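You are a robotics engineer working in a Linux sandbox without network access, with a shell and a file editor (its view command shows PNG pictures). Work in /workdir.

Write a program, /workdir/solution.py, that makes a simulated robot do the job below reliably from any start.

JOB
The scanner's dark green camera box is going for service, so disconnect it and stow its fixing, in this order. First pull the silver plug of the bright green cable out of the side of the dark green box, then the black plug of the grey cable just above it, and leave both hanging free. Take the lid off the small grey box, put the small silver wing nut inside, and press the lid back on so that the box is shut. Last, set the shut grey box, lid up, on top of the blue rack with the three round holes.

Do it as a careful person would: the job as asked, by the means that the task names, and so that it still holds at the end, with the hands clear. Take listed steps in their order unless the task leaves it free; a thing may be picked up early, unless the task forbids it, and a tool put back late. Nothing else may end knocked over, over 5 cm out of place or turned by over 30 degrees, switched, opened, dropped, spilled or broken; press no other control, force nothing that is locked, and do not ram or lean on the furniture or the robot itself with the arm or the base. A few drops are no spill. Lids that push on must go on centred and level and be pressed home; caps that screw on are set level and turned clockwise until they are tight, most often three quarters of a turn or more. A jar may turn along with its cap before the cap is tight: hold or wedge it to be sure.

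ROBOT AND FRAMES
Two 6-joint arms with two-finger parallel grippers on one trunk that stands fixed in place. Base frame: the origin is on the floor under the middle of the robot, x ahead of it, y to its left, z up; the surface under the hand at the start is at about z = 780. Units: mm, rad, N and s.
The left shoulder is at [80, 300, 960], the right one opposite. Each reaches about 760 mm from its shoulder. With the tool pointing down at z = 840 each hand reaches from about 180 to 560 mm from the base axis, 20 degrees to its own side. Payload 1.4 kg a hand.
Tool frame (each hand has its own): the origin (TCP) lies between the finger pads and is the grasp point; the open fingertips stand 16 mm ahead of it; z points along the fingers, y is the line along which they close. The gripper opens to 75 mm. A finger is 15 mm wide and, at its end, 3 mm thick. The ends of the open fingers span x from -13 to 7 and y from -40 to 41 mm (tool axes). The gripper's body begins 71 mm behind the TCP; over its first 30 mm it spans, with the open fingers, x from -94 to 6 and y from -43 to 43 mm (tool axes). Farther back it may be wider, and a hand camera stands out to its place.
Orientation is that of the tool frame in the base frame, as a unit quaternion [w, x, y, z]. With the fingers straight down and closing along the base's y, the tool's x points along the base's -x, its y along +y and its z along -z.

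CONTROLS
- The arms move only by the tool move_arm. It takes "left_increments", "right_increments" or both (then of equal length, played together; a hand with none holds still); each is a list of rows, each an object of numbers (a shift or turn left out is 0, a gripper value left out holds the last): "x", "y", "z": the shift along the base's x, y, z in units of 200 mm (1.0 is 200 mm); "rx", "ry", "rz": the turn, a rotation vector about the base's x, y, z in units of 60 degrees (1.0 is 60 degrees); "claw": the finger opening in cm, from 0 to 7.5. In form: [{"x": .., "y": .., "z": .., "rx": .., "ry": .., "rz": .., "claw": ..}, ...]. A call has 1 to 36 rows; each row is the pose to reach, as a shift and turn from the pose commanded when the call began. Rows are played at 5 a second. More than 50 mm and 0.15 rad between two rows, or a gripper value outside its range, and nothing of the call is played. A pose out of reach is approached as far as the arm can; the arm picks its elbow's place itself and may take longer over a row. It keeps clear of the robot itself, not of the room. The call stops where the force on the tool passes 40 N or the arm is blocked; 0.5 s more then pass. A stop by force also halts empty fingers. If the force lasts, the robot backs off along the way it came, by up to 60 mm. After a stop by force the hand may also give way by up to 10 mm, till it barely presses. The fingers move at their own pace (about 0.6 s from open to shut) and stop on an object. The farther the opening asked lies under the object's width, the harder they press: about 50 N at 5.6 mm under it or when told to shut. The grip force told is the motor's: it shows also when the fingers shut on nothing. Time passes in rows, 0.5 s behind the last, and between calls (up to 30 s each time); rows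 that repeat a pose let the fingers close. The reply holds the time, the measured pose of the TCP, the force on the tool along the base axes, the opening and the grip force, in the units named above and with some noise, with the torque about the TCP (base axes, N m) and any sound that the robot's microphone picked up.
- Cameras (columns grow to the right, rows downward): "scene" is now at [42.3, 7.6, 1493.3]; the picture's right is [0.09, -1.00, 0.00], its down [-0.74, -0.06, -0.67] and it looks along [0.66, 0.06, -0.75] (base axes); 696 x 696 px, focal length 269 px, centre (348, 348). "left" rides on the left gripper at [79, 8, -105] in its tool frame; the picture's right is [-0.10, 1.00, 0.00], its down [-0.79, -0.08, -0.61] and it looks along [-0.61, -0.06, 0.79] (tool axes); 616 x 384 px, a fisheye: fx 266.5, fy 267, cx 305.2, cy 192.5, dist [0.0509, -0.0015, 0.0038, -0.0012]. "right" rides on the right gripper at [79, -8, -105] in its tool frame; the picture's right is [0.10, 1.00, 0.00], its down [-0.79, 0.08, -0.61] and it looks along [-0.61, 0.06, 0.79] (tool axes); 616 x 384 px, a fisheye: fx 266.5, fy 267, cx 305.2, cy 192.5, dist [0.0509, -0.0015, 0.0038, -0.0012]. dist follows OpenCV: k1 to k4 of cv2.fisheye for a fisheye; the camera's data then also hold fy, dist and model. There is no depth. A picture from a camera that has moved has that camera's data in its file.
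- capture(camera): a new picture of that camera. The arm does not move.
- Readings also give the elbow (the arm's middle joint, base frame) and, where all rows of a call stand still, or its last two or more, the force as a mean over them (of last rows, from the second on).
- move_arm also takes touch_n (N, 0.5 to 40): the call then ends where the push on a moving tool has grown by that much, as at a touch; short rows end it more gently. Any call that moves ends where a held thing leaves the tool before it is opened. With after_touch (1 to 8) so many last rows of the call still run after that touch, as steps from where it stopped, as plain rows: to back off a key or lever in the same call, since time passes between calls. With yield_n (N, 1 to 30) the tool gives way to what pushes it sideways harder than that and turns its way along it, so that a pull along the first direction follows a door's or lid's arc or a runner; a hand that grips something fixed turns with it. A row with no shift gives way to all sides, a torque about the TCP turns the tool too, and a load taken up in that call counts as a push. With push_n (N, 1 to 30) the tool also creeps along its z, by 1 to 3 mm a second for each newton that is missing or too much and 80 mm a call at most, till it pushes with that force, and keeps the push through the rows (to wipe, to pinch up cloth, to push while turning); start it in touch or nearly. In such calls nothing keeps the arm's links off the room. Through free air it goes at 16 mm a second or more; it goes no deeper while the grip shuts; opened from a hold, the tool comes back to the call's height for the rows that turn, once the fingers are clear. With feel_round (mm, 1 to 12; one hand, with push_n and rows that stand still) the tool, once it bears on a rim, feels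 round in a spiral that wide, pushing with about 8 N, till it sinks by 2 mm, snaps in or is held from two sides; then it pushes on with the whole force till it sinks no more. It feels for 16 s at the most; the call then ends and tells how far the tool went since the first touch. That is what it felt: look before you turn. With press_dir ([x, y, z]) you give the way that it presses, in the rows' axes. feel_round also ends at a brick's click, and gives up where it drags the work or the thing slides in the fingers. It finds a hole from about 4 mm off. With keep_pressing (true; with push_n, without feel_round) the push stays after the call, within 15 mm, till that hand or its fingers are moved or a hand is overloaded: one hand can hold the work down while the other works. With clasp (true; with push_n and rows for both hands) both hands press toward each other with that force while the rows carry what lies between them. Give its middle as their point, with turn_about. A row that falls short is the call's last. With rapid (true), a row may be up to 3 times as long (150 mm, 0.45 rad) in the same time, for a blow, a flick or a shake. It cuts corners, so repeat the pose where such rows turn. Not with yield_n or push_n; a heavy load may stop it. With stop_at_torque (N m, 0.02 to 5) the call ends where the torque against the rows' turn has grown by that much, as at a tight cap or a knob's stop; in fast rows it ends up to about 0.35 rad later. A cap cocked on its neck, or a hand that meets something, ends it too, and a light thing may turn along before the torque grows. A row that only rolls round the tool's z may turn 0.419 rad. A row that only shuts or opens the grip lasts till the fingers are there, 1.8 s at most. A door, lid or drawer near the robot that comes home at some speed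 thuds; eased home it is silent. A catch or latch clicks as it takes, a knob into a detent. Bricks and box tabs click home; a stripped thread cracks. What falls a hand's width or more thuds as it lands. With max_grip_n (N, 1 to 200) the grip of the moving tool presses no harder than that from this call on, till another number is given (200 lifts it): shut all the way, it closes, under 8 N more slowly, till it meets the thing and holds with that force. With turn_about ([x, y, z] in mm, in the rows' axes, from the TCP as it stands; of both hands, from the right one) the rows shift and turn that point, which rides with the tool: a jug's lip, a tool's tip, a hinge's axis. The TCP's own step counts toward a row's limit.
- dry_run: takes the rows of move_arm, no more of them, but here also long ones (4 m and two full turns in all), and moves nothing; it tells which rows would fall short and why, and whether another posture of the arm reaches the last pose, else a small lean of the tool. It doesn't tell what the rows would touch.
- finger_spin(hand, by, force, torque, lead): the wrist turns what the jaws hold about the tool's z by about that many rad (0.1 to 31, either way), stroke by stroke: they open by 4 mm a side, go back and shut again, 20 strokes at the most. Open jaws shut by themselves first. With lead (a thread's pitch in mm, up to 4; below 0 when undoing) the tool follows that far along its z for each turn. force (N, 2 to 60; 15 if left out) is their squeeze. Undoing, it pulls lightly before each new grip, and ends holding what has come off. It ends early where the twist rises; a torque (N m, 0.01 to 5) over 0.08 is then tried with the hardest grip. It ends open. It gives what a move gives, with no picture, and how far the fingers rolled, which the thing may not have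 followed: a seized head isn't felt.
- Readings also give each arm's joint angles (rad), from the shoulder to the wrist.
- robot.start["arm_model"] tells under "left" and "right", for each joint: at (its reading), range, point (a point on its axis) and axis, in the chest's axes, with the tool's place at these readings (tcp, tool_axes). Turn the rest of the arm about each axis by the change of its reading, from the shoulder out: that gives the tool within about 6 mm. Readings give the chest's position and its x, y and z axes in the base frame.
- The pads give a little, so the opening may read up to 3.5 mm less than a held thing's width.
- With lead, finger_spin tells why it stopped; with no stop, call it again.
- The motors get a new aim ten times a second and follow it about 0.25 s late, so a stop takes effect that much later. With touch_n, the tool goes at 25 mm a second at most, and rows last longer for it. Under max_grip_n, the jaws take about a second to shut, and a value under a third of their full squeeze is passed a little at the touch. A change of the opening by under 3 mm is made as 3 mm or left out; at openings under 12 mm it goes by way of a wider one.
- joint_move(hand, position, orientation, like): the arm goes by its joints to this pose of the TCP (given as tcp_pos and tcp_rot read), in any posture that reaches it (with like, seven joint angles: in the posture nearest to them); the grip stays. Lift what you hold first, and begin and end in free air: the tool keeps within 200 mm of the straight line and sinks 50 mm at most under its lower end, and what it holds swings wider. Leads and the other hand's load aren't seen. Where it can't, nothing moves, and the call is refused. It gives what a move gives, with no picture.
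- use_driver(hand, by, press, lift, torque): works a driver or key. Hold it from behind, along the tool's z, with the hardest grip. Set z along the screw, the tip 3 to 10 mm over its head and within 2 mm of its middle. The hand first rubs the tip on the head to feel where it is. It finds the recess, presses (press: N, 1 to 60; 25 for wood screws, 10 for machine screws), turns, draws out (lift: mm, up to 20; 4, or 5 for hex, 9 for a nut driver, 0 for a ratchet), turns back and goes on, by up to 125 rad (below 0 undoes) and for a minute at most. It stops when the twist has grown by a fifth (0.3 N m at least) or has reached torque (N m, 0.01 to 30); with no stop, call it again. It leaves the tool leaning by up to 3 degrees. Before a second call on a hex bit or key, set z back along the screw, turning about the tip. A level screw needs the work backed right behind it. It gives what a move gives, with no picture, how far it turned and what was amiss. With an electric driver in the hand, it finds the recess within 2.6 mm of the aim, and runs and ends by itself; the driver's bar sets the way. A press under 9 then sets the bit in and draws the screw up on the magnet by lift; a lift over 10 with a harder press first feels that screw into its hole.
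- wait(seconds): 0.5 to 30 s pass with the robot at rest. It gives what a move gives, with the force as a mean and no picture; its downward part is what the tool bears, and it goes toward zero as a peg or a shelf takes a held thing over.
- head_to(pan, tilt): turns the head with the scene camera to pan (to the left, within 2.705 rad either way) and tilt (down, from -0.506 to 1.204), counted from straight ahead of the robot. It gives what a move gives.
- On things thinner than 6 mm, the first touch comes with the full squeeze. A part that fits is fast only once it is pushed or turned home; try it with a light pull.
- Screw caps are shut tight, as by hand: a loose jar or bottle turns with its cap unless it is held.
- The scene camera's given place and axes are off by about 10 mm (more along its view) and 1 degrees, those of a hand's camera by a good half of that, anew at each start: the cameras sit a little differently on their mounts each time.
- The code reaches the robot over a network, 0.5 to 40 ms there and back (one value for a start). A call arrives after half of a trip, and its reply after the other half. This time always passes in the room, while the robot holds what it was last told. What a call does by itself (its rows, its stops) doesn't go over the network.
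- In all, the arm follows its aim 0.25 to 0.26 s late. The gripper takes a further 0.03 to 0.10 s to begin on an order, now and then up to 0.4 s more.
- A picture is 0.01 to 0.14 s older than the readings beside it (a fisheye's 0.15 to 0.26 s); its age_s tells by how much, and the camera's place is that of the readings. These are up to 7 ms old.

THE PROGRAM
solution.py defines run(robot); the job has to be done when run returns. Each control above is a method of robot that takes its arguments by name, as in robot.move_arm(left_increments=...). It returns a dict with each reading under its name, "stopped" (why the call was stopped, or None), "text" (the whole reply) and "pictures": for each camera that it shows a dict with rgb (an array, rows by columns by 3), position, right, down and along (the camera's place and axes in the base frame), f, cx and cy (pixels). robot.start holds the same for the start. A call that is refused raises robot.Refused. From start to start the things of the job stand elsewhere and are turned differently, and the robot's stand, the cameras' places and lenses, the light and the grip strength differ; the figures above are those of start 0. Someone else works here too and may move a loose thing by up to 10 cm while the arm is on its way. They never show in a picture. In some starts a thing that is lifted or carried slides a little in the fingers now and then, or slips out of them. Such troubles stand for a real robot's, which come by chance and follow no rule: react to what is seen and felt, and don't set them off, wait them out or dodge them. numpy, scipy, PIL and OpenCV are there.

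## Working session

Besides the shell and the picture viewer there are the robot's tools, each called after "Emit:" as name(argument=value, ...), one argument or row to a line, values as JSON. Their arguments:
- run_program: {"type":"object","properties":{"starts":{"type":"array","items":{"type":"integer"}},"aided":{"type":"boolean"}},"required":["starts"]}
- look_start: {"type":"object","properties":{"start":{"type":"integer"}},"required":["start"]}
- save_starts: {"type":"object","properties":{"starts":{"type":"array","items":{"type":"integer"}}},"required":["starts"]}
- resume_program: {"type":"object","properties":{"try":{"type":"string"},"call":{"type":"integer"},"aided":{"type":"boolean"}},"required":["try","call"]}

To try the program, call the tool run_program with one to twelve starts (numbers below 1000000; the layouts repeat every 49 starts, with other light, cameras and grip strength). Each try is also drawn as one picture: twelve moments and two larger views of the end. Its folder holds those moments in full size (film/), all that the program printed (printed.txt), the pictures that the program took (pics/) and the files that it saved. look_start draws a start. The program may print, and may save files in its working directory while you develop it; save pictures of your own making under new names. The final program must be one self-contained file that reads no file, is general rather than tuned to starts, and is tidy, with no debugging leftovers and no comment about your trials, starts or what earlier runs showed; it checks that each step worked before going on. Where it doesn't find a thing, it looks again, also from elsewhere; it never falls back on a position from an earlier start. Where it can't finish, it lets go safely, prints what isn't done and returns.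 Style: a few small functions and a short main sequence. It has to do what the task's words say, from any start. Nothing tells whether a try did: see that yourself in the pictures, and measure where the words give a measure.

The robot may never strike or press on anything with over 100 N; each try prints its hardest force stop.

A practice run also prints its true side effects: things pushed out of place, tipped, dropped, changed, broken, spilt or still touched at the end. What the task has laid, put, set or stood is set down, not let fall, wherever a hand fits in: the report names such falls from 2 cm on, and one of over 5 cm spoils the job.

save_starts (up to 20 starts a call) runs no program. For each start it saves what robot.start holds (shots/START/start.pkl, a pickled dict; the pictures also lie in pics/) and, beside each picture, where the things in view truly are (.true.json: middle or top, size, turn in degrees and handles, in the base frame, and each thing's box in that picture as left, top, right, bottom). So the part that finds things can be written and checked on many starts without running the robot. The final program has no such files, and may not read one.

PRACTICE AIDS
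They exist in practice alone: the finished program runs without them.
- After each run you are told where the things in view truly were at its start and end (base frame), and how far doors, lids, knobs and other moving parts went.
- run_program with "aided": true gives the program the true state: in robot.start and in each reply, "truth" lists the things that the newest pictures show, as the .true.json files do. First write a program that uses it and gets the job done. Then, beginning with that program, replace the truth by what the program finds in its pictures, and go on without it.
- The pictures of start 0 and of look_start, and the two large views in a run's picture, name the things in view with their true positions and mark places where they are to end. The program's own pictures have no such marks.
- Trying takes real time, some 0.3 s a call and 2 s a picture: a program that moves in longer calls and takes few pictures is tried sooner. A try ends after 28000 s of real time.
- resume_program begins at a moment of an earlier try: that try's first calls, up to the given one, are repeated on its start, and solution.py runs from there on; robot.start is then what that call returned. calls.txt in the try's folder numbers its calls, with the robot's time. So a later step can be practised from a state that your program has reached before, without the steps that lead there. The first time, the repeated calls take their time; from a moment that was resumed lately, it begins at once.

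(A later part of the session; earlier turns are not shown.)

```bash
cd /workdir; awk 'length>120 {print FILENAME":"FNR": "$0}' src/*.py | sed 's/src\///; s/\.py//'
```

```text
a_base:76:     return np.array([[x[i] + (1 - 2 * i) * radius * (1 - np.cos(a)), y[j] + (1 - 2 * j) * radius * (1 - np.sin(a)), level]
b_arm:77:         return 100 / max(min(self.LONGEST + 5 - stretch, stretch - 170), 2) + max(stretch - 495, 0) / 3 + 5 * aside @ aside
b_arm:80:         """Whether the arm gets to a pose with its elbow bent and with the hand clear of its shoulder and of the robot's stand."""
b_arm:82:         clear = norm(points[:, :2] - self.points[0, :2], axis=1).min() > 100 and not (points[:, [0, 2]] < [195, 835]).all(1).any()
b_arm:122:         self.heading = np.where(abs(self.wanted - self.angles) > 0.0015, np.sign(self.wanted - self.angles), self.heading)
b_arm:162:             rows[arm.side + "_increments"] = [dict(zip(("x", "y", "z", "rx", "ry", "rz"), row.tolist()), **claw) for row in steps]
c_vision:80:     return [np.argwhere(labels == label)[:, ::-1] for label in 1 + np.argsort(-stats[1:, 4]) if stats[label, 4] >= least]
d_shapes:32:                           lattice((30, 245), (20, 190), (-200, -91), step=20), lattice((85, 190), (60, 170), (-446, -200), step=20)])
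d_shapes:45: OPEN_BOX = Thing("open box", RIM, [pieces(np.array([[55, 38, z], [-55, 38, z], [-55, -38, z]]) * [side, side, 1], 6)[:, 0]
d_shapes:47:                  *(Shape("tone", 3, (rim(inner), -1), (rim(outer), 1), (WALLS * [1, 1, 1.04], 0)) for inner, outer in ((-2.5, 0), (-4, 1))))
d_shapes:52: RACK = Thing("rack", TABLE + SHELF, [lattice((-190, 190), (-67, 67), (-SHELF, 0)), *(lattice((x, x + 8), (-45, 45), (0, 55)) for x in (-190, 182))],
d_shapes:53:              Shape("green", 6, *((disc(x, 54), -1) for x in (-122, 0, 122)), (block((-189.5, 189.5), (-67, 67), (-1, 0)), 1)), proof=0.35)
d_shapes:58:                      [7.7, -36.6, 11.9], [2.6, -37.1, 13.3], [-4, -36.9, 12.6], [-18.8, -37.2, -4], [-40.5, -38.7, -28.6]]),
d_shapes:64: PALM = np.vstack([lattice((-94, 6), (-60, 60), (-100, -71), step=30), lattice((-90, 0), (-40, 40), (-275, -125), step=40),
f_table:4:     """The table in a view: where it is bare, its outline, each pixel's tone against the table's, and what is pale grey on it."""
f_table:23:         return self.whole & ~filled(self.whole.shape, [self.view.project(place(poses[thing], thing.bulk)) for thing in poses], 3)
f_table:38:         return in_range(thing, pose) and self.at(mask, place(pose, lattice((-48, 48), (-30, 30), (2, 2), step=6))).mean() > 0.8
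f_table:60:         return [(patch, sample(self.tone, patch), *footprint(self.view.hit(patch, TABLE + 8))) for patch in blobs(mask, 20)]
f_table:65:             self.view.hit(patch[::7], TABLE) + UP * height for patch, tones, _, size in self.patches(solid(self.beside(found) & ~self.bare))
f_table:115:         pose, quality = best(fit(view, SCANNER, middle @ frame([-125, 5, -35]), (20, 20, 15, 0.5, 0.5, 8)) for middle in middles)
f_table:147:     scores = np.sort(np.nan_to_num([at(points + 5 * out, 2) - at(points + 1.5 * out, 2) for out in ring]), 0)[:3].mean(0)
f_table:150:     strips = np.array([[[side * (8 + step), y, 2.3 + 0.9 * step] for step in range(9) for side in (1, -1)] for y in (-2.4, 0, 2.4)])
g_scene:42:         seeds = place(frame(self.scanner[:3, 3] * [1, 1, 0], turn(z=self.ahead())), lattice((-280, -100), (-350, 0), (TABLE, TABLE)))
g_scene:54:         found = (LID in self.loose and surface.locate((RACK, LID, OPEN_BOX), self.poses)) or surface.locate((RACK, SHUT_BOX), self.poses)
g_scene:80:         """Picks among plans, each with a cost of its own, the (hand, pose) pairs it needs, and what to return for it."""
h_moves:17:         return [hand.within_reach(raised(pose, level - pose[2, 3] if hand.load else rise)) for pose in (hand.pose, goal)]
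i_plugs:4:     views = itertools.chain([View(scene.robot.start["pictures"]["scene"])], (scene.look(pan, 0.6) for pan in (0, 45, -45)))
i_plugs:15:     grasp = min(grasps, key=lambda pose: max(515, hand.stretch(scanner @ pose), hand.stretch(scanner @ shifted(pose, slack))))
j_box:5:     return frame(rotation=turn(z=90 - 90 * helper.sign)) @ frame([-55 - gap, 0, -22], pointing(0, 55, 90 * helper.sign)) @ frame([0, 0, -15])
j_box:93:                 hand = min(scene.hands, key=lambda hand: max(hand.distance_to(speck), min(hand.distance_to(scene.box()), 630)))
j_box:154:         yield (lean / 10 - 2) ** 2 + 6 * (yaw % 180 == 0), (hand, scene.poses[thing] @ handle(yaw, lean)), (hand, yaw, lean)
j_box:158:     for (cost, stance, (hand, yaw, lean)), flip in itertools.product(grasps(scene, thing, (10, 20, 30, 40, 50)), (0, 180)):
```

```bash
cd /workdir; ls; wc -l src/*.py; awk 'length>120 {print FILENAME": "FNR": "length}' src/*.py
```

```text
dev
pics
runs
shots
solution.py
src
start0
   84 src/a_base.py
  173 src/b_arm.py
  188 src/c_vision.py
   76 src/d_shapes.py
   70 src/e_hand.py
  162 src/f_table.py
   91 src/g_scene.py
   72 src/h_moves.py
   39 src/i_plugs.py
  240 src/j_box.py
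   38 src/k_run.py
 1233 total
src/a_base.py: 76: 122
src/b_arm.py: 77: 123
src/b_arm.py: 80: 130
src/b_arm.py: 82: 130
src/b_arm.py: 122: 122
src/b_arm.py: 162: 130
src/c_vision.py: 80: 121
src/d_shapes.py: 32: 133
src/d_shapes.py: 45: 122
src/d_shapes.py: 47: 140
src/d_shapes.py: 52: 148
src/d_shapes.py: 53: 138
src/d_shapes.py: 58: 124
src/d_shapes.py: 64: 122
src/f_table.py: 4: 129
src/f_table.py: 23: 129
src/f_table.py: 38: 127
src/f_table.py: 60: 124
src/f_table.py: 65: 140
src/f_table.py: 115: 129
src/f_table.py: 147: 121
src/f_table.py: 150: 132
src/g_scene.py: 42: 133
src/g_scene.py: 54: 137
src/g_scene.py: 80: 121
src/h_moves.py: 17: 121
src/i_plugs.py: 4: 123
src/i_plugs.py: 15: 126
src/j_box.py: 5: 141
src/j_box.py: 93: 127
src/j_box.py: 154: 124
src/j_box.py: 158: 123
```

```bash
cd /workdir; cat src/a_base.py src/b_arm.py src/c_vision.py
```

```text
"""Unplugs the scanner's camera box, shuts the wing nut in the grey box and sets that on the rack.

Lengths are in mm, forces in N and angles in degrees (joint angles in rad). Poses are 4 x 4
matrices in the base frame.
"""
import itertools
from contextlib import suppress

import cv2
import numpy as np
from numpy.linalg import inv, norm
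from scipy.ndimage import map_coordinates
from scipy.optimize import least_squares
from scipy.spatial import cKDTree
from scipy.spatial.transform import Rotation

UP = np.array([0.0, 0.0, 1.0])
SHOULDER = np.array([80.0, 300.0])
TABLE = 780.0


class Failed(Exception):
    """A step did not have its effect."""


# ---------------------------------------------------------------- geometry

def turn(x=0.0, y=0.0, z=0.0):
    return cv2.Rodrigues(np.radians([x, y, z]).astype(float))[0]


def frame(position=(0, 0, 0), rotation=np.eye(3)):
    pose = np.eye(4)
    pose[:3, 3], pose[:3, :3] = position, rotation
    return pose


def place(pose, points):
    return np.asarray(points, float) @ pose[:3, :3].T + pose[:3, 3]


def shifted(pose, shift):
    return frame(shift) @ pose


def raised(pose, height):
    return shifted(pose, UP * height)


def unit(vectors):
    return vectors / (norm(vectors, axis=-1, keepdims=True) + 1e-12)


def bearing(vector):
    return np.degrees(np.arctan2(vector[1], vector[0]))


def upright(pose, level):
    return frame([*pose[:2, 3], level], turn(z=bearing(pose[:3, 0])))


def change(start, end):
    """Shift and rotation vector from one pose to another."""
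    twist = np.degrees(cv2.Rodrigues(end[:3, :3] @ start[:3, :3].T)[0][:, 0])
    return end[:3, 3] - start[:3, 3], twist


def pointing(yaw, lean, roll=0.0):
    """Tool orientation: lean 0 points down, lean 90 points level along yaw."""
    return turn(z=yaw) @ turn(y=180 - lean) @ turn(z=roll)


def block(x, y, z, radius=0):
    """Corner points of a block given by its three ranges; its upright edges may be rounded."""
    arc = np.radians(np.arange(0, 91, 22.5))
    return np.array([[x[i] + (1 - 2 * i) * radius * (1 - np.cos(a)), y[j] + (1 - 2 * j) * radius * (1 - np.sin(a)), level]
                     for i, j, a, level in itertools.product((0, 1), (0, 1), arc, z)])


def lattice(*ranges, step=12):
    """Points that fill a block."""
    return np.array(list(itertools.product(*(np.linspace(a, b, int(np.ceil((b - a) / step)) + 1) for a, b in ranges))))


# ---------------------------------------------------------------- arms

class Arm:
    JOINTS = [0, 1, 3, 4, 5, 6]
    FRICTION = np.array([0.003, 0.010, 0.007, 0.006, 0.005, 0.003])   # rad a joint trails its aim
    STIFFNESS = np.array([80, 80, 80, 10, 10, 10]) * 1000.0           # N mm per rad
    LONGEST = 529                                                     # from the shoulder to the wrist

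    def __init__(self, robot, side):
        self.robot, self.side = robot, side
        model, chest = robot.start["arm_model"][side], np.array(robot.start["chest position"])
        self.rest, self.limits, points, axes = (
            np.array(model[key])[self.JOINTS] for key in ("at", "range", "point", "axis"))
        self.points, self.axes = points + chest, unit(axes)
        self.home = frame(model["tcp"] + chest, Rotation.from_matrix(np.transpose(model["tool_axes"])).as_matrix())
        self.wrist = place(inv(self.home), self.points[3])
        self.heading, self.reply, self.heard = np.zeros(6), robot.start, ""
        self.forget()
        self.aim, self.wanted = self.told, self.angles

    def forget(self, doubt=12):
        """Drops what was learnt: how far the tool and the joints truly lie from their readings and their aims."""
        self.sag, self.doubt = np.zeros(6), doubt
        self.assume(np.zeros(3), np.zeros(6))

    def assume(self, offset, bias):
        self.offset, self.bias = offset, bias
        self.read(self.reply)

    def read(self, reply):
        angles = np.array(reply[self.side + "_joint angles"])[self.JOINTS]
        self.told, self.angles = self.forward(angles)[0], angles + self.bias
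        self.pose = shifted(self.forward(self.angles)[0], self.offset)
        self.width, self.reply = reply[self.side + "_grip_width"], reply
        self.heard += str(reply.get("heard", ""))

    def correct(self, truly):
        """Takes in where the tool truly is; an error in its orientation is put down to the wrist's joints."""
        for _ in range(3):
            shift, twist = change(self.pose, truly)
            wrist = np.linalg.solve(self.forward(self.angles)[1][3:, 3:], np.radians(twist))
            self.assume(self.offset + shift, self.bias + np.r_[0, 0, 0, wrist])

    def forward(self, angles):
        """Tool pose and Jacobian at the given joint angles."""
        link, points, axes = np.eye(4), [], []
        for point, axis, angle in zip(self.points, self.axes, np.degrees(angles - self.rest)):
            points.append(place(link, point))
            axes.append(link[:3, :3] @ axis)
            rotation = turn(*axis * angle)
            link = link @ frame(point - rotation @ point, rotation)
        pose = link @ self.home
        return pose, np.hstack([np.cross(axes, pose[:3, 3] - points), axes]).T

    def solve(self, goal, slack=1.0):
        """Joint angles for a tool pose, or None if it is out of reach by more than the slack."""
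        angles, scale = self.rest.copy(), np.repeat([1 / 300, 1], 3)
        angles[0] = np.radians(self.yaw_to(goal[:3, 3])) * self.axes[0, 2]
        for _ in range(25):
            pose, jacobian = self.forward(angles)
            shift, twist = change(pose, goal)
            error, jacobian = np.r_[shift - self.offset, np.radians(twist)] * scale, jacobian * scale[:, None]
            if norm(error) < 3e-4:
                return angles
            step = np.linalg.solve(jacobian.T @ jacobian + 1e-3 * np.eye(6), jacobian.T @ error)
            angles = np.clip(angles + step * min(1, 0.5 / abs(step).max()), *(self.limits + [0.02, -0.02]).T)
        return angles if 300 * norm(error) < slack else None

    def stretch(self, pose):
        return norm(place(pose, self.wrist) - self.offset - [*self.points[0, :2], self.points[1, 2]])

    def strain(self, pose):
        """A cost that grows as the arm is stretched or cramped and as the wrist is bent aside."""
        stretch, aside = self.stretch(pose), np.cross(UP, self.outward(pose)) @ pose[:3, [0, 2]]
        if stretch > self.LONGEST:
            return np.inf
        return 100 / max(min(self.LONGEST + 5 - stretch, stretch - 170), 2) + max(stretch - 495, 0) / 3 + 5 * aside @ aside

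    def reaches(self, pose):
        """Whether the arm gets to a pose with its elbow bent and with the hand clear of its shoulder and of the robot's stand."""
        points = place(pose, OPEN_HAND) - self.offset
        clear = norm(points[:, :2] - self.points[0, :2], axis=1).min() > 100 and not (points[:, [0, 2]] < [195, 835]).all(1).any()
        return clear and self.stretch(pose) < self.LONGEST and self.solve(pose) is not None

    def within_reach(self, pose):
        """The pose, moved toward or away from the shoulder as far as the arm's reach demands."""
        for distance in sorted(range(-300, 200, 5), key=abs):
            if self.reaches(shifted(pose, self.outward(pose) * distance)):
                return shifted(pose, self.outward(pose) * distance)
        raise Failed(f"a pose is out of the {self.side} arm's reach")

    def outward(self, pose):
        return turn(z=self.yaw_to(pose[:3, 3]))[:, 0]

    def distance_to(self, pose):
        return norm(pose[:2, 3] - self.points[0, :2])

    def yaw_to(self, point):
        return bearing(point[:2] - self.points[0, :2])

    def swung(self, yaw):
        """The motion of turning the whole arm about its shoulder."""
        return frame(self.points[0], turn(z=yaw)) @ frame(-self.points[0])

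    def between(self, start, end, part):
        """The pose at a part of the way from one to another, on an arc round the shoulder."""
        swing = self.yaw_to(end[:3, 3]) - self.yaw_to(start[:3, 3])
        shift, twist = change(start, self.swung(-swing) @ end)
        return self.swung(swing * part) @ frame(start[:3, 3] + shift * part, turn(*twist * part) @ start[:3, :3])

    def command(self, angles):
        return self.forward(angles - self.bias + self.heading * self.FRICTION + self.sag)[0]

    def aim_for(self, goal, force=(0, 0, 0), at=None):
        """The command that brings the tool to a pose against friction and exerts a force there or at a point."""
        excess = max(self.stretch(goal) - self.LONGEST - 3, 0)
        angles = self.solve(shifted(goal, -self.outward(goal) * excess), 12)
        if angles is None or excess > 12:
            raise Failed(f"a pose is out of the {self.side} arm's reach")
        torque = np.zeros(3) if at is None else np.cross(at - goal[:3, 3], force)
        self.wanted = angles + self.forward(angles)[1].T @ np.r_[force, torque] / self.STIFFNESS
        self.heading = np.where(abs(self.wanted - self.angles) > 0.0015, np.sign(self.wanted - self.angles), self.heading)
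        return self.command(self.wanted)

    def move(self, goal, step=40, force=(0, 0, 0)):
        play({self: self.aim_for(goal, force)}, step)

    def reach(self, goal, step=40, within=3.0):
        """Goes to a pose in free air and corrects until the readings agree with it."""
        for _ in range(5):
            self.move(goal, step)
            self.sag = np.clip(self.sag + 0.5 * (self.wanted - self.angles), -0.04, 0.04)
            shift, twist = change(self.pose, goal)
            if max(norm(shift), norm(twist)) < within:
                return

    def lower(self, goal, beyond=5):
        """Comes straight down to a pose, aiming a little beyond it so as to touch."""
        self.reach(raised(goal, 10), 8, 1.5)
        self.move(raised(goal, -beyond), 4)

    def fold(self, yaw):
        """Draws the hand in above the table and turns the arm to a yaw."""
        for angle in (self.yaw_to(self.pose[:3, 3]), yaw):
            self.move(self.swung(angle) @ frame([*self.points[0, :2] + [290, 0], 1000], pointing(0, 30)))

    def grip(self, opening):
        play({self: self.aim}, claw=opening / 10)
        return self.width


def play(aims, step=40, **claw):
    """Moves one or both arms to new aims, by about a step in each row."""
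    paces = [change(arm.between(arm.aim, aim, part), arm.between(arm.aim, aim, part + 0.1))
             for arm, aim in aims.items() for part in (0, 0.9)]
    count = int(10 * max(max(norm(shift) / step, norm(twist) / min(7, step / 2)) for shift, twist in paces)) + 1
    ways = {arm: [arm.between(arm.aim, aim, row / count) for row in range(1, count + 1)] for arm, aim in aims.items()}
    for first in range(0, count, 36):
        rows = {}
        for arm, way in ways.items():
            steps = [np.concatenate(change(arm.aim, pose)) / np.repeat([200, 60], 3) for pose in way[first:first + 36]]
            rows[arm.side + "_increments"] = [dict(zip(("x", "y", "z", "rx", "ry", "rz"), row.tolist()), **claw) for row in steps]
        reply = arm.robot.move_arm(**rows)
        short, missed = any("out of reach" in key for key in reply), 0
        for arm, way in ways.items():
            arm.read(reply)
            last = way[:first + 36][-1]
            arm.aim = arm.told if reply["stopped"] else arm.command(arm.angles) if short else last
            missed = max(missed, norm(change(arm.aim, last)[0]))
        if reply["stopped"] or missed > 20:
            raise Failed(f"a move ended early: {reply['stopped'] or 'it fell short'}")


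# ---------------------------------------------------------------- pictures

class View:
    """A picture with its camera."""

    def __init__(self, picture, pose=None):
        axes = np.column_stack([picture[key] for key in ("right", "down", "along")])
        self.pose = frame(picture["position"], Rotation.from_matrix(axes).as_matrix()) if pose is None else pose
        self.focal = np.array([picture["f"], picture.get("fy", picture["f"])])
        self.centre = np.array([picture["cx"], picture["cy"]])
        self.angles = np.linspace(0, 1.5, 1500)
        self.radii = (self.angles * np.polyval([*picture["dist"][::-1], 1], self.angles ** 2)
                      if "dist" in picture else np.tan(self.angles))
        self.rgb = np.asarray(picture["rgb"], np.float32)
        smooth = cv2.GaussianBlur(self.rgb, (0, 0), 0.8) + 5
        grey = smooth.mean(2)
        cast = np.median((smooth / grey[..., None])[grey > np.median(grey)], 0)
        red, green, blue = (smooth / cast).transpose(2, 0, 1)
        self.channels = {"tone": grey / (np.median(grey) + 15), "green": 3 * (green - red) / (green + red)}
        self.colours = {"green": (green > 1.15 * red) & (blue < 1.25 * green),
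                        "blue": (green > 1.3 * red) & (blue > 1.3 * green) & (blue - green < 3.5 * (green - red)),
                        "red": red > 1.5 * green}

    def without(self, *bodies):
        """Blanks the pixels that some convex bodies cover, so that they carry no edges."""
        for channel in self.channels.values():
            channel[filled(channel.shape, map(self.project, bodies), 2)] = np.nan
        return self

    def project(self, points):
        local = place(inv(self.pose), points)
        aside = np.hypot(local[..., 0], local[..., 1]) + 1e-9
        radius = np.interp(np.arctan2(aside, local[..., 2]), self.angles, self.radii)
        return local[..., :2] * (radius / aside)[..., None] * self.focal + self.centre

    def rays(self, pixels):
        flat = (np.asarray(pixels, float) - self.centre) / self.focal
        angle = np.interp(norm(flat, axis=-1, keepdims=True), self.radii, self.angles)
        return np.concatenate([unit(flat) * np.sin(angle), np.cos(angle)], -1) @ self.pose[:3, :3].T

    def hit(self, pixels, level):
        """Where the rays of the pixels meet a level plane."""
        rays, eye = self.rays(pixels), self.pose[:3, 3]
        return eye + rays * (level - eye[2]) / rays[..., 2:]

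    def drawn(self, edges):
        """Pixels and inward normals of edge pieces."""
        ends = self.project(edges)
        along = unit(ends[..., 1, :] - ends[..., 0, :])
        return ends[..., 0, :], along[..., ::-1] * [1, -1]

    def contrast(self, channel, pixels, across):
        return sample(self.channels[channel], pixels + across) - sample(self.channels[channel], pixels - across)


def sample(image, pixels):
    return map_coordinates(image, [pixels[..., 1], pixels[..., 0]], order=1, cval=np.nan)


def filled(size, pixel_sets, margin=0):
    """Mask of the convex hulls of some sets of pixels."""
    mask = np.zeros(size, np.uint8)
    for pixels in pixel_sets:
        cv2.fillConvexPoly(mask, cv2.convexHull(np.round(pixels).astype(np.int32)), 1)
    return cv2.dilate(mask, np.ones((2 * margin + 1,) * 2)) > 0


def solid(mask):
    """The mask without its thin parts."""
    return cv2.morphologyEx(np.uint8(mask), cv2.MORPH_OPEN, np.ones((5, 5)))


def labelled(mask):
    return cv2.connectedComponents(np.uint8(mask), connectivity=4)[1]


def blobs(mask, least):
    """Pixels of each patch of the mask with at least so many, largest first."""
    _, labels, stats, _ = cv2.connectedComponentsWithStats(np.uint8(mask))
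    return [np.argwhere(labels == label)[:, ::-1] for label in 1 + np.argsort(-stats[1:, 4]) if stats[label, 4] >= least]


def pieces(corners, spacing):
    """Short edge pieces spread evenly along a chain of corners."""
    length = np.r_[0, np.cumsum(norm(np.diff(corners, axis=0), axis=1))]
    marks = np.arange(spacing / 2, length[-1] - 0.1, spacing)[:, None] + [0, 0.1]
    return np.stack([np.interp(marks, length, column) for column in np.transpose(corners)], -1)


class Shape:
    """Convex parts, front ones first, each brighter (1), darker (-1) or either (0) than what is around it."""

    def __init__(self, channel, spacing, *parts):
        self.channel, self.spacing, self.parts = channel, spacing, parts

    def edges(self, eye):
        side = unit(np.cross(eye, [0.3, 0.9, 0.1]))
        axes = np.column_stack([side, np.cross(side, unit(eye)), -unit(eye)])

        def flat(points):
            local = (points - eye) @ axes
            return np.float32(local[:, :2] / local[:, 2:] * norm(eye))

        edges, signs, fronts = [], [], []
        for points, sign in self.parts:
            rim = points[cv2.convexHull(flat(points), clockwise=True, returnPoints=False)[:, 0]]
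            part = pieces(np.vstack([rim, rim[:1]]), self.spacing)
            for piece, spot in zip(part, flat(part[:, 0]).tolist()):
                if all(cv2.pointPolygonTest(front, spot, True) < -1 for front in fronts):
                    edges.append(piece)
                    signs.append(sign)
            fronts.append(flat(rim))
        return np.array(edges), np.array(signs)


class Outline:
    """Open chains of corners with the dark side on their left."""
    channel = "tone"

    def __init__(self, chains):
        self.pieces = np.concatenate([pieces(chain, 2) for chain in chains])

    def edges(self, eye):
        return self.pieces, np.ones(len(self.pieces))


def nudged(pose, offset):
    return pose @ frame(offset[:3], turn(*offset[3:]))


def signed(contrast, signs):
    return np.nan_to_num(np.where(signs, contrast * signs, abs(contrast)))


def search(view, shape, guess, spread, random):
    """Offset from the guess at which the shape's outline has most contrast, by narrowing random search."""
    offsets, leader = random.normal(size=(1200, 6)) * spread, np.zeros(6)
    for width in (6, 5, 4, 3, 3, 2, 2, 1.5, 1.5):
        edges, signs = shape.edges(place(inv(nudged(guess, leader)), view.pose[:3, 3]))
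        rotations = Rotation.from_rotvec(offsets[:, 3:], degrees=True).as_matrix()
        moved = edges[::2] @ rotations.transpose(0, 2, 1)[:, None] + offsets[:, None, None, :3]
        pixels, inward = view.drawn(place(guess, moved))
        contrast = signed(view.contrast(shape.channel, pixels, inward * width), signs[::2])
        score = np.tanh(contrast / 0.15).mean(1) - 0.002 * ((offsets / spread) ** 2).sum(1)
        elite = offsets[np.argsort(-score)[:30]]
        leader = elite[0]
        offsets = np.vstack([elite, np.repeat(elite[:15], 20, 0) + random.multivariate_normal(
            np.zeros(6), np.cov(elite.T) / 3, 300)])
    return leader


def refine(view, shape, guess, spread, offset):
    """Draws a shape's outline onto the edges next to it."""
    for span in (4, 3, 2):
        edges, signs = shape.edges(place(inv(nudged(guess, offset)), view.pose[:3, 3]))
        pixels, inward = view.drawn(place(nudged(guess, offset), edges))
        steps = np.arange(-span, span + 0.1, 0.25)[:, None]
        raw = view.contrast(shape.channel, pixels + steps[..., None] * inward, inward)
        contrast = signed(raw, signs)
        peaks = contrast[1:-1] * (contrast[1:-1] >= np.maximum(contrast[2:], contrast[:-2]))
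        nearest = np.argmax(peaks * np.exp(-0.5 * (steps[1:-1] / span) ** 2), 0)
        weight = np.clip(peaks[nearest, np.arange(len(edges))] / 0.04 - 0.5, 0, 1)
        targets = pixels + steps[1:-1][nearest] * inward

        def misses(offset):
            return ((view.project(place(nudged(guess, offset), edges[:, 0])) - targets) * inward).sum(1)

        offset = least_squares(lambda x: np.r_[weight * np.arctan(misses(x) * 3 / span), x / spread],
                               offset, x_scale=spread, max_nfev=15).x
    matched = (abs(misses(offset)) < 1) & (weight > 0)
    return nudged(guess, offset), matched.sum() / max(np.isfinite(raw).all(0).sum(), len(edges) / 2)


def fit(view, shape, guess, spread, searches=4):
    """Pose of a shape near a guess, and the share of its visible outline that lies on edges."""
    spread, random = np.array(spread, float), np.random.default_rng(0)
    fits = [refine(view, shape, guess, spread, np.zeros(6))]
    for turning in 0.93 ** np.arange(searches):
        if best(fits)[1] < 0.8:
            offset = search(view, shape, guess, spread * np.repeat([1, turning], 3), random)
            fits.append(refine(view, shape, guess, spread, offset))
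    return best(fits)


def best(fits):
    return max(fits, key=lambda found: found[1], default=(None, 0.0))
```

```bash
cd /workdir; cat src/d_shapes.py src/e_hand.py src/f_table.py
```

```text
# ---------------------------------------------------------------- what the things look like

class Thing:
    """A thing: the level of its frame on the table, the room it takes up, its outline from near and
    from afar, and the share of that outline that has to be seen."""

    def __init__(self, name, level, bulk, shape=None, distant=None, proof=0.48):
        self.name, self.level, self.bulk = name, level, np.vstack(bulk)
        self.length, self.shape, self.distant, self.proof = np.ptp(self.bulk[:, 0]), shape, distant or shape, proof


def slab(x, y, z, radius=0):
    """A part of the scanner's head, which is tipped back on its stand."""
    return block(x, z, y, radius)[:, [0, 2, 1]] @ HEAD_TIP.T


def disc(x, radius):
    return block((x - radius, x + radius), (-radius, radius), (0, 0), radius)


def rim(margin):
    return block((-55 - margin, 55 + margin), (-37.5 - margin, 37.5 + margin), (0, 0), 8 + margin / 4)


# The scanner's frame sits in the silver plug, with x into the socket and z up.
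HEAD_TIP = turn(y=1) @ turn(x=-11)
SCANNER = Shape("green", 6,
                (slab((58, 138), (-36.5, -36.5), (-67, 103), 7), -1),
                (np.vstack([slab((39, 233), (-31.5, 34), (-91, 126), 13), slab((44, 228), (-36.5, 34), (-86, 121), 8),
                            slab((263, 263), (-31.5, 34), (-51, 86))]), 1))
SCANNER_BULK = np.vstack([lattice((20, 265), (-37, 170), (-91, 130), step=20) @ HEAD_TIP.T,
                          lattice((30, 245), (20, 190), (-200, -91), step=20), lattice((85, 190), (60, 170), (-446, -200), step=20)])
# Where each plug is gripped, and the way from there to where its short cable lets it hang clear of the sockets.
PLUGS = {"silver": (HEAD_TIP @ [-2, 0, 0], [-16, 20, -35]), "black": (HEAD_TIP @ [4, 0, 43], [-17, 40, -25])}

# The frames of the box and of its lid sit in the middle of the rim, with x along the handle.
RIM = TABLE + 45
PLATE = block((-57, 57), (-39.5, 39.5), (2.5, 2.5))
HANDLE = block((-4, 4), (5.3, 19.7), (-24.2, 24.2), 1.5)[:, [2, 0, 1]]
WALLS = block((-55, 55), (-37.5, 37.5), (-44.5, 0), 8)
LID = Thing("lid", TABLE, [HANDLE[::5], lattice((-57, 57), (-40, 40), (0, 0))],
            Shape("tone", 3, (HANDLE, 0), (PLATE, 1)), Shape("tone", 3, (PLATE, 1)), proof=0.6)
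SHUT_BOX = Thing("box", RIM, [LID.bulk, lattice((-55, 55), (-38, 38), (-45, -12))],
                 *(Shape("tone", 3, *lid.parts, (WALLS, 0)) for lid in (LID.shape, LID.distant)))
OPEN_BOX = Thing("open box", RIM, [pieces(np.array([[55, 38, z], [-55, 38, z], [-55, -38, z]]) * [side, side, 1], 6)[:, 0]
                                   for z in range(0, -45, -8) for side in (1, -1)],
                 *(Shape("tone", 3, (rim(inner), -1), (rim(outer), 1), (WALLS * [1, 1, 1.04], 0)) for inner, outer in ((-2.5, 0), (-4, 1))))
NUT = Thing("wing nut", TABLE, [lattice((-19, 19), (-6, 6), (0, 19))])

# The rack's frame sits in the middle of its top plate; the webs between the holes can bear the box.
SHELF = 46
RACK = Thing("rack", TABLE + SHELF, [lattice((-190, 190), (-67, 67), (-SHELF, 0)), *(lattice((x, x + 8), (-45, 45), (0, 55)) for x in (-190, 182))],
             Shape("green", 6, *((disc(x, 54), -1) for x in (-122, 0, 122)), (block((-189.5, 189.5), (-67, 67), (-1, 0)), 1)), proof=0.35)
WEBS = (-61, 61)

# Outlines of the left hand's open fingers as its camera sees them, in the tool frame.
FINGERS = (np.array([[7.1, -61.7, -61.1], [7.8, -61, -55.2], [7.6, -55.9, -42.6], [7.6, -44.3, -15], [7.3, -39.2, 12.3],
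                     [7.7, -36.6, 11.9], [2.6, -37.1, 13.3], [-4, -36.9, 12.6], [-18.8, -37.2, -4], [-40.5, -38.7, -28.6]]),
           np.array([[-46.3, 39.3, -32.5], [-18.4, 37.3, -1.2], [-4.8, 37.2, 13.4], [4.7, 37.4, 15], [7.7, 37.9, 11.9],
                     [7.5, 39.3, 11.9], [6.9, 45, -14.9], [6.6, 60.1, -52.8], [6.8, 60.1, -68.3]]))


# The gripper's body, the wrist and the camera.
PALM = np.vstack([lattice((-94, 6), (-60, 60), (-100, -71), step=30), lattice((-90, 0), (-40, 40), (-275, -125), step=40),
                  lattice((64, 94), (-23, 23), (-120, -90), step=25)])


def gripper(opening=75):
    """The room that a hand takes up."""
    outlines = [pieces(finger - [0, np.sign(finger[0, 1]) * (75 - opening) / 2, 0], 8)[:, 0] for finger in FINGERS]
    return np.vstack([PALM, *outlines])


OPEN_HAND = gripper()


# ---------------------------------------------------------------- hands

class Hand(Arm):
    """An arm with its load and its camera, whose place on the gripper is found from the open fingers in its picture."""

    def __init__(self, robot, side):
        super().__init__(robot, side)
        self.sign = 1 if side == "left" else -1
        self.fingers = [finger[::self.sign] * [1, self.sign, 1] for finger in FINGERS]
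        self.load, self.held = None, np.eye(4)
        picture = robot.start["pictures"][side]
        self.mount = inv(self.pose) @ View(picture).pose
        self.camera, self.certainty = self.mount, 0.0
        self.calibrate(picture)

    def calibrate(self, picture):
        fingers, certainty = fit(View(picture, self.mount), Outline(self.fingers), np.eye(4), (5, 5, 5, 0.5, 0.5, 0.5))
        if certainty > self.certainty:
            self.camera, self.certainty = inv(fingers) @ self.mount, certainty

    def look(self):
        """A new view, in which the fingers are blanked."""
        self.read(self.robot.wait(seconds=0.5))
        picture = self.robot.capture(camera=self.side)["pictures"][self.side]
        if self.width > 74.5 and self.certainty < 0.9:
            self.calibrate(picture)
        fingers = [finger - [0, np.sign(finger[0, 1]) * (75 - self.width) / 2, 0] for finger in self.fingers]
        return View(picture, self.pose @ self.camera).without(*(place(self.pose, finger) for finger in fingers))

    def sight(self, thing, pose, shape=None):
        """Looks at a thing that should have the given pose, and learns from it where the hand truly is."""
        view = self.look()
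        seen, quality = fit(view, shape or thing.shape, pose, np.repeat([1, 1 / 3], 3) * self.doubt, self.doubt)
        shift, twist = change(pose, seen)
        if quality < thing.proof or norm(shift) > 4.5 * self.doubt or norm(twist) > 1.2 * self.doubt:
            raise Failed(f"the {thing.name} is not where it was seen")
        self.correct(pose @ inv(seen) @ self.pose)
        self.doubt, view.pose = 8, self.pose @ self.camera
        return view

    def close_on(self, thing, held, widths):
        if not widths[0] < self.grip(0) < widths[1]:
            raise Failed(f"the fingers missed the {thing.name}")
        self.load, self.held = thing, held

    def lift(self):
        self.move(self.within_reach(raised(self.pose, 25)), 10)

    def check_load(self):
        if self.width < 1:
            raise Failed(f"the {self.load.name} slipped from the fingers")

    def look_past_lid(self):
        """Sees how the lid lies in the fingers now; gives the view with the lid blanked."""
        view = self.look()
        self.check_load()
        seen, quality = fit(view, LID.shape, self.pose @ self.held, (3,) * 6)
        if quality > 0.55:
            self.held = inv(self.pose) @ seen
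        return view.without(place(self.pose @ self.held, block((-59, 59), (-41.5, 41.5), (-2, 3))))

    def release(self, opening=75):
        """Eases off, opens the fingers and draws them out; near the table the hand then rises."""
        self.move(self.pose)
        self.grip(opening)
        self.load, back = None, self.pose @ frame([0, 0, -30])
        for pose in (back, raised(back, 40) if back[2, 3] < TABLE + 250 else back @ frame([0, 0, -30])):
            self.move(self.within_reach(pose), 12)


# ---------------------------------------------------------------- finding things

class Surface:
    """The table in a view: where it is bare, its outline, each pixel's tone against the table's, and what is pale grey on it."""

    def __init__(self, view, seeds):
        tone = np.log(np.nan_to_num(view.channels["tone"], nan=1e-3)).astype(np.float32)
        grey = ~view.colours["blue"] & ~view.colours["red"] & np.isfinite(view.channels["tone"])
        even = grey & (cv2.morphologyEx(tone, cv2.MORPH_GRADIENT, np.ones((3, 3))) < 0.1)
        parts = labelled(cv2.erode(np.uint8(even), np.ones((3, 3))))
        votes = np.bincount(map_coordinates(parts, view.project(seeds).T[::-1], order=0), minlength=2)
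        main = parts == 1 + np.argmax(votes[1:])
        shade = (np.bincount(parts.ravel(), tone.ravel()) / np.bincount(parts.ravel()))[parts] - tone[main].mean()
        alike = (parts > 0) & (-0.45 < shade) & (shade < 0.25)
        joined = labelled(alike | cv2.dilate(solid(view.colours["blue"]), np.ones((17, 17))))   # across the rack
        self.view, self.bare = view, alike & (joined == joined[main][0])
        self.whole = filled(self.bare.shape, [np.argwhere(self.bare)[:, ::-1]])
        self.tone = tone - cv2.blur(tone * self.bare, (91, 91)) / (cv2.blur(np.float32(self.bare), (91, 91)) + 1e-6)
        self.pale = self.whole & grey & (self.tone > 0.22)

    def beside(self, poses):
        """Mask of the table without the things that have been found."""
        return self.whole & ~filled(self.whole.shape, [self.view.project(place(poses[thing], thing.bulk)) for thing in poses], 3)

    def guesses(self, thing, found):
        mask = self.view.colours["blue"] if thing is RACK else self.pale
        for patch in blobs(cv2.morphologyEx(np.uint8(mask), cv2.MORPH_CLOSE, np.ones((3, 3))), 100):
            level = standing(thing, frame(self.view.hit(patch.mean(0), thing.level + SHELF)), found)[2, 3]
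            guess, size = footprint(self.view.hit(patch, level))
            if 0.5 < size / thing.length < 2.5 and in_range(thing, guess):
                spare = (size - thing.length) / 2 * (size > 1.6 * thing.length)   # two things may form one patch
                for angle, x in itertools.product((0, 90, 45, 135) if spare else (0, 90), sorted({-spare, spare})):
                    yield guess @ frame([x, 0, 0], turn(z=angle))

    def plausible(self, thing, pose):
        """Whether the thing would be in range at this pose and has its colour there."""
        mask = self.pale if thing in (LID, SHUT_BOX) else ~self.view.colours["red"]
        return in_range(thing, pose) and self.at(mask, place(pose, lattice((-48, 48), (-30, 30), (2, 2), step=6))).mean() > 0.8

    def locate(self, things, known):
        """Poses of all the things, or None; each is first sought where it is known to have been."""
        found = {}
        for thing in things:
            fits, spread = [], thing.length / 10
            last = [standing(thing, known[thing], found)] if thing in known else []
            for guess in itertools.chain(last, self.guesses(thing, found)):
                pose, quality = fit(self.view, thing.distant, guess, (spread, spread, 1, 0.5, 0.5, 10))
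                if self.plausible(thing, pose) and (LID not in found or norm(change(pose, found[LID])[0][:2]) > 70):
                    fits.append((pose, quality))
                if best(fits)[1] > 0.8:
                    break
            pose, quality = best(fits)
            if quality < thing.proof + 0.1:
                return None
            found[thing] = standing(thing, pose, found)
        return found

    def patches(self, mask):
        """Pixels, tones, pose and length of each patch of a mask."""
        return [(patch, sample(self.tone, patch), *footprint(self.view.hit(patch, TABLE + 8))) for patch in blobs(mask, 20)]

    def clutter(self, found):
        """Points over the large things that are on the table besides those found."""
        return np.vstack([np.empty((0, 3))] + [
            self.view.hit(patch[::7], TABLE) + UP * height for patch, tones, _, size in self.patches(solid(self.beside(found) & ~self.bare))
            if np.ptp(tones) > 0.4 and size > 80 for height in (0, 25, 50, 70)])

    def specks(self, found, least=20):
        """Poses of the small things with bare table round them that may be the nut, the darkest first."""
        beside, large = self.beside(found), np.zeros(self.bare.shape, np.uint8)
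        for patch, _, _, size in self.patches(beside & (abs(self.tone) > 0.2)):
            large[patch[:, 1], patch[:, 0]] = size > 70
        rest = self.patches(solid(beside & ~self.bare & (cv2.dilate(large, np.ones((5, 5))) == 0)))
        return [upright(pose, TABLE) for _, tones, pose, size in sorted(rest, key=lambda patch: patch[1].min())
                if np.ptp(tones) > 0.3 and (tones.min() < -0.1 or size > 38) and least < size < 80
                and np.mean(self.at(self.bare, place(pose, disc(0, 40)))) > 0.4]

    def at(self, mask, points):
        return sample(np.float32(mask), self.view.project(points)) > 0.5

    def hidden(self, box):
        """Places behind the shut box where the nut could lie unseen."""
        points = self.view.hit(self.view.project(place(box, lattice((-60, 60), (-45, 45), (3, 3)))), TABLE)
        return [frame(point) for point in points if (abs(place(inv(box), point))[:2] > [60, 45]).any()]

    def spots(self):
        """Places on the table, well away from its edges."""
        points = lattice((150, 750), (-700, 700), (TABLE, TABLE), step=25)
        around = points + [[80 * turn(z=angle)[:, 0]] for angle in range(0, 360, 45)]
        return points[self.at(self.whole, around).all(0)]


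def in_range(thing, pose):
    """Whether some part of the thing is near enough to a shoulder to be handled."""
    return norm([pose[0, 3], abs(pose[1, 3])] - SHOULDER) < 680 + thing.length / 2


def standing(thing, pose, found):
    """The pose set upright on what is under it: the rack or the table."""
    on_rack = RACK in found and (abs(place(inv(found[RACK]), pose[:3, 3]))[:2] < RACK.bulk.max(0)[:2]).all()
    return upright(pose, thing.level + SHELF * on_rack)


def footprint(points):
    """Pose and length of the least rectangle round level points."""
    middle, sides, angle = cv2.minAreaRect(np.float32(points[:, :2]))
    return frame([*middle, points[0, 2]], turn(z=angle + 90 * (sides[1] > sides[0]))), max(sides)


def find_scanner(view):
    for patch in blobs(view.colours["green"], 1500):
        ray = view.rays(patch.mean(0))
        distance = np.sqrt(27000 / len(patch)) * view.focal[0] / (ray @ view.pose[:3, 2]) ** 1.5
        middles = [frame(view.pose[:3, 3] + ray * distance, turn(z=bearing(ray) - angle)) for angle in (20, 45, 70)]
        pose, quality = best(fit(view, SCANNER, middle @ frame([-125, 5, -35]), (20, 20, 15, 0.5, 0.5, 8)) for middle in middles)
        if quality > 0.55:
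            return pose
    return None


def rack_moved(view, rack):
    """Whether blue shows next to the rack's place, however much of it an arm hides."""
    inner, outer = (filled(view.rgb.shape[:2], [view.project(place(rack, RACK.bulk))], margin) for margin in (2, 30))
    return (view.colours["blue"] & outer & ~inner).sum() > 70


def glint(view, box):
    """How much the plainest small bright spot stands out on what is seen of the open box's floor."""
    tone = np.log(cv2.GaussianBlur(view.rgb.mean(2), (0, 0), 1) + 10)
    mouth, floor = (filled(tone.shape, [view.project(place(box, ring))]) for ring in (rim(-8), rim(-7) - 40 * UP))
    spots = cv2.morphologyEx(tone, cv2.MORPH_TOPHAT, np.ones((9, 9)))
    return spots[mouth & floor & np.isfinite(view.channels["tone"])].max(initial=0)


def find_bore(view, near, span):
    """Pose of an upright nut near a point, by its dark bore and the wings on either side, and how plain the bore is."""
    light = np.log(cv2.GaussianBlur(view.rgb, (0, 0), 1) + 10) + 0 * view.channels["tone"][..., None]

    def at(points, colour):
        return sample(light[..., colour], view.project(points))

    def wings(yaw):
        return np.nan_to_num(abs([-0.5, 1, -0.5] @ at(bore + strips @ turn(z=yaw).T, 1))).mean()

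    points = lattice((-span, span), (-span, span), (9, 9), step=1) + near
    ring = [turn(z=angle)[:, 0] for angle in range(0, 360, 45)]
    scores = np.sort(np.nan_to_num([at(points + 5 * out, 2) - at(points + 1.5 * out, 2) for out in ring]), 0)[:3].mean(0)
    scores *= unit(view.pose[:3, 3] - points)[:, 2] > 0.4
    bore = points[np.argmax(scores)]
    strips = np.array([[[side * (8 + step), y, 2.3 + 0.9 * step] for step in range(9) for side in (1, -1)] for y in (-2.4, 0, 2.4)])
    return frame(bore - 9 * UP, turn(z=max(range(0, 180, 4), key=wings))), scores.max()


def find_nut(view, near, span):
    """Pose of the nut near a point, with its wings along x, or None; one that shows no bore is known by its size."""
    pose, score = find_bore(view, near, span)
    if score > 0.3:
        return pose
    specks = Surface(view, lattice((-60, 60), (-60, 60), (0, 0)) + near).specks({}, least=27)
    return next((speck for speck in specks if norm(speck[:3, 3] - near) < span + 10), None)
```

```bash
cd /workdir; cat src/g_scene.py src/h_moves.py src/i_plugs.py
```

```text
# ---------------------------------------------------------------- the scene

class Scene:
    """The robot and what it knows of the things round it, in the frame of its head camera."""

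    def __init__(self, robot):
        self.robot, self.hands = robot, [Hand(robot, side) for side in ("left", "right")]
        self.scanner, self.poses, self.specks = None, {}, []
        self.clutter = self.spots = np.empty((0, 3))
        self.loose = set()   # the plugs, the lid and the nut, once they have been taken from their places

    def nearest(self, pose):
        return min(self.hands, key=lambda hand: hand.distance_to(pose))

    def other(self, hand):
        return self.hands[hand is self.hands[0]]

    def box(self):
        return self.poses.get(SHUT_BOX, self.poses.get(OPEN_BOX))

    def ahead(self):
        """The direction that runs across the table, away from the robot."""
        return bearing(self.scanner[:3, 0]) + 30

    def look(self, pan, tilt=0.85):
        self.robot.head_to(pan=float(np.radians(pan)), tilt=tilt)
        self.robot.wait(seconds=0.5)
        return View(self.robot.capture(camera="scene")["pictures"]["scene"])

    def parked(self, hand):
        return abs(hand.yaw_to(hand.pose[:3, 3]) - self.ahead() - 85 * hand.sign) < 5

    def park(self, *hands):
        for hand in hands or self.hands:
            if not self.parked(hand):
                hand.fold(self.ahead() + 85 * hand.sign)
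            if hand.width < 74.5:
                hand.grip(75)

    def surfaces(self):
        """The table as the head sees it past the parked arms, then as each hand sees it."""
        seeds = place(frame(self.scanner[:3, 3] * [1, 1, 0], turn(z=self.ahead())), lattice((-280, -100), (-350, 0), (TABLE, TABLE)))
        self.park()
        for pan in (0, -15):
            yield Surface(self.look(self.ahead() + pan), seeds)
        for hand in self.hands:
            hand.fold(hand.yaw_to(seeds.mean(0)) + 15 * hand.sign)
            view = hand.look()
            self.park(hand)
            yield Surface(view, seeds)

    def take_in(self, surface):
        """Notes where everything is, if the rack, the box and its lid are all to be seen."""
        found = (LID in self.loose and surface.locate((RACK, LID, OPEN_BOX), self.poses)) or surface.locate((RACK, SHUT_BOX), self.poses)
        if found:
            self.poses, self.spots, self.clutter = found, surface.spots(), surface.clutter(found)
            self.specks = [speck for speck in surface.specks(found) if in_range(NUT, speck)]
            if SHUT_BOX in found and not any(norm(change(self.box(), speck)[0]) < 300 for speck in self.specks):
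                self.specks += surface.hidden(self.box())
        return bool(found)

    def survey(self):
        if not any(self.take_in(surface) for surface in self.surfaces()):
            raise Failed("the box, its lid or the rack is not to be seen")

    def room(self, *ignored):
        things = [place(pose, thing.bulk) for thing, pose in self.poses.items() if thing not in ignored]
        specks = [place(speck, NUT.bulk * [1, 3, 1]) for speck in self.specks if NUT not in ignored]
        return Room(np.vstack([place(self.scanner, SCANNER_BULK), self.clutter, *things, *specks]))


class Room(cKDTree):
    """Points of all that is in the way."""

    def crowding(self, pose, bulk):
        """A cost that grows as something comes close."""
        return 400 / (1 + self.query(place(pose, bulk), distance_upper_bound=80)[0].min(initial=80))

    def cheapest(self, plans, opening=75):
        """Picks among plans, each with a cost of its own, the (hand, pose) pairs it needs, and what to return for it."""
        bulk, lowest, choice = gripper(opening), np.inf, None
        for cost, stances, result in sorted(plans, key=lambda plan: plan[0]):
            for hand, pose in stances:
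                cost += hand.strain(pose) + self.crowding(pose, bulk) if cost < lowest else 0
            if cost < lowest and all(hand.reaches(raised(pose, up)) for hand, pose in stances for up in (10, 0)):
                lowest, choice = cost, result
        if choice is None:
            raise Failed("it is out of reach")
        return choice


# ---------------------------------------------------------------- handling

def handle(yaw, lean):
    """The tool's pose on the lid's handle: at its ends for yaw 90 or 270, across it for 0 or 180."""
    return frame([0, 0, 13], pointing(yaw, lean)) @ frame([0, 0, -8.5])


def travel(scene, hand, goal):
    """Takes a hand and its load to a pose, no higher than it must to pass over the things on the way."""
    if scene.parked(hand):
        hand.fold(hand.yaw_to(goal[:3, 3]))
    room, goal = scene.room(hand.load), hand.within_reach(goal)
    bulk = np.vstack([gripper(hand.width), place(hand.held, hand.load.bulk)]) if hand.load else gripper(hand.width)

    def ends(rise):
        level = max(hand.pose[2, 3], goal[2, 3]) + rise
        return [hand.within_reach(raised(pose, level - pose[2, 3] if hand.load else rise)) for pose in (hand.pose, goal)]

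    def cost(rise):
        start, end = ends(rise)
        return rise / 3 + max(room.crowding(hand.between(start, end, part), bulk) for part in np.linspace(0, 1, 20))

    for pose in ends(min(range(0, 130, 15), key=cost)):
        hand.move(pose, 20 if hand.load else 40)
    hand.reach(goal, 20)


def take(scene, hand, thing, yaw, lean):
    """Grips the lid's handle."""
    pose = scene.poses[thing]
    travel(scene, hand, raised(pose @ handle(yaw, min(lean, 30)), 60))
    hand.sight(thing, pose)
    hand.reach(hand.within_reach(raised(pose @ handle(yaw, min(lean, 40)), 30)), 20)
    hand.sight(thing, pose)
    hand.reach(raised(pose @ handle(yaw, lean), 20), 20)
    hand.reach(pose @ handle(yaw, lean), 8)
    hand.close_on(thing, inv(hand.pose) @ pose, (44, 54) if yaw % 180 else (3, 14))


def stands_open(scene, hand):
    """Holds the lid above the box's place and looks whether the box stands there, open, or has come along."""
    box = scene.box()
    hand.reach(hand.within_reach(raised(box @ inv(hand.held), 35)), 12)
    seen, quality = fit(hand.look_past_lid(), OPEN_BOX.shape, box, (10, 10, 4, 0.05, 0.05, 5))
    if quality > (0.5 if LID in scene.loose else 0.7):
        box = upright(seen, RIM)
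        hand.correct(box @ inv(seen) @ hand.pose)
        hand.load, scene.poses = LID, {RACK: scene.poses[RACK], OPEN_BOX: box, LID: scene.poses.get(LID, box)}
        scene.loose.add(LID)
        return True
    return False


def set_down(scene, hand, pose):
    """Carries the load to a pose and lowers it until it bears."""
    travel(scene, hand, raised(pose @ inv(hand.held), 25))
    hand.check_load()
    hand.lower(pose @ inv(hand.held))
    scene.poses[hand.load] = pose


def let_go(scene):
    """After a mishap: empty hands draw back, and what is still held is put back where it was."""
    for hand in sorted(scene.hands, key=lambda hand: bool(hand.load)):
        if hand.load and hand.grip(0) > 1:
            set_down(scene, hand, scene.poses[hand.load])
        if not scene.parked(hand):
            hand.release(min(hand.width + 25, 75))
        hand.forget()
        scene.park(hand)


# ---------------------------------------------------------------- the plugs

def see_scanner(scene):
    views = itertools.chain([View(scene.robot.start["pictures"]["scene"])], (scene.look(pan, 0.6) for pan in (0, 45, -45)))
    scene.scanner = next((pose for pose in map(find_scanner, views) if pose is not None), None)
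    if scene.scanner is None:
        raise Failed("the camera box is not to be seen")


def unplug(scene, name):
    """Pulls a plug straight out of its socket and lets it go where its cable hangs slack."""
    (spot, slack), scanner = PLUGS[name], scene.scanner
    hand = scene.nearest(scanner)
    grasps = [frame(spot, turn(x=tip) @ pointing(yaw, 90, -90)) for tip in (-11, 0, 12) for yaw in (48, 60)]
    grasp = min(grasps, key=lambda pose: max(515, hand.stretch(scanner @ pose), hand.stretch(scanner @ shifted(pose, slack))))
    if hand.pose[2, 3] < 1100:
        hand.fold(hand.yaw_to(place(scanner, [-10, -125, 0])))
    for standoff, spread in (([-10, -125, 0], 12), ([-32, -36, 7], 5)):
        hand.reach(scanner @ shifted(grasp, standoff))
        scanner, quality = fit(hand.look(), SCANNER, scanner, (spread,) * 3 + (spread / 4,) * 3)
        if quality < 0.45:
            raise Failed("the hand does not see the camera box")
    hand.grip(38)
    hand.reach(scanner @ grasp, 10)
    gripped, start, out = hand.grip(0) > 10, hand.pose, -scanner[:3, 0]
    freed = not gripped and name in scene.loose
    if gripped:
        scene.loose.add(name)
        for pull in range(0, 28, 3):
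            hand.move(shifted(start, out * 18), 4, out * pull)
            if change(start, hand.pose)[0] @ out > 12:
                hand.move(hand.within_reach(shifted(start, scanner[:3, :3] @ slack)), 10)
                freed = hand.width > 10 and norm(np.cross(change(start, hand.pose)[0], out)) > 12
                break
    hand.release(38)
    if not freed:
        raise Failed("the plug did not come out")
```

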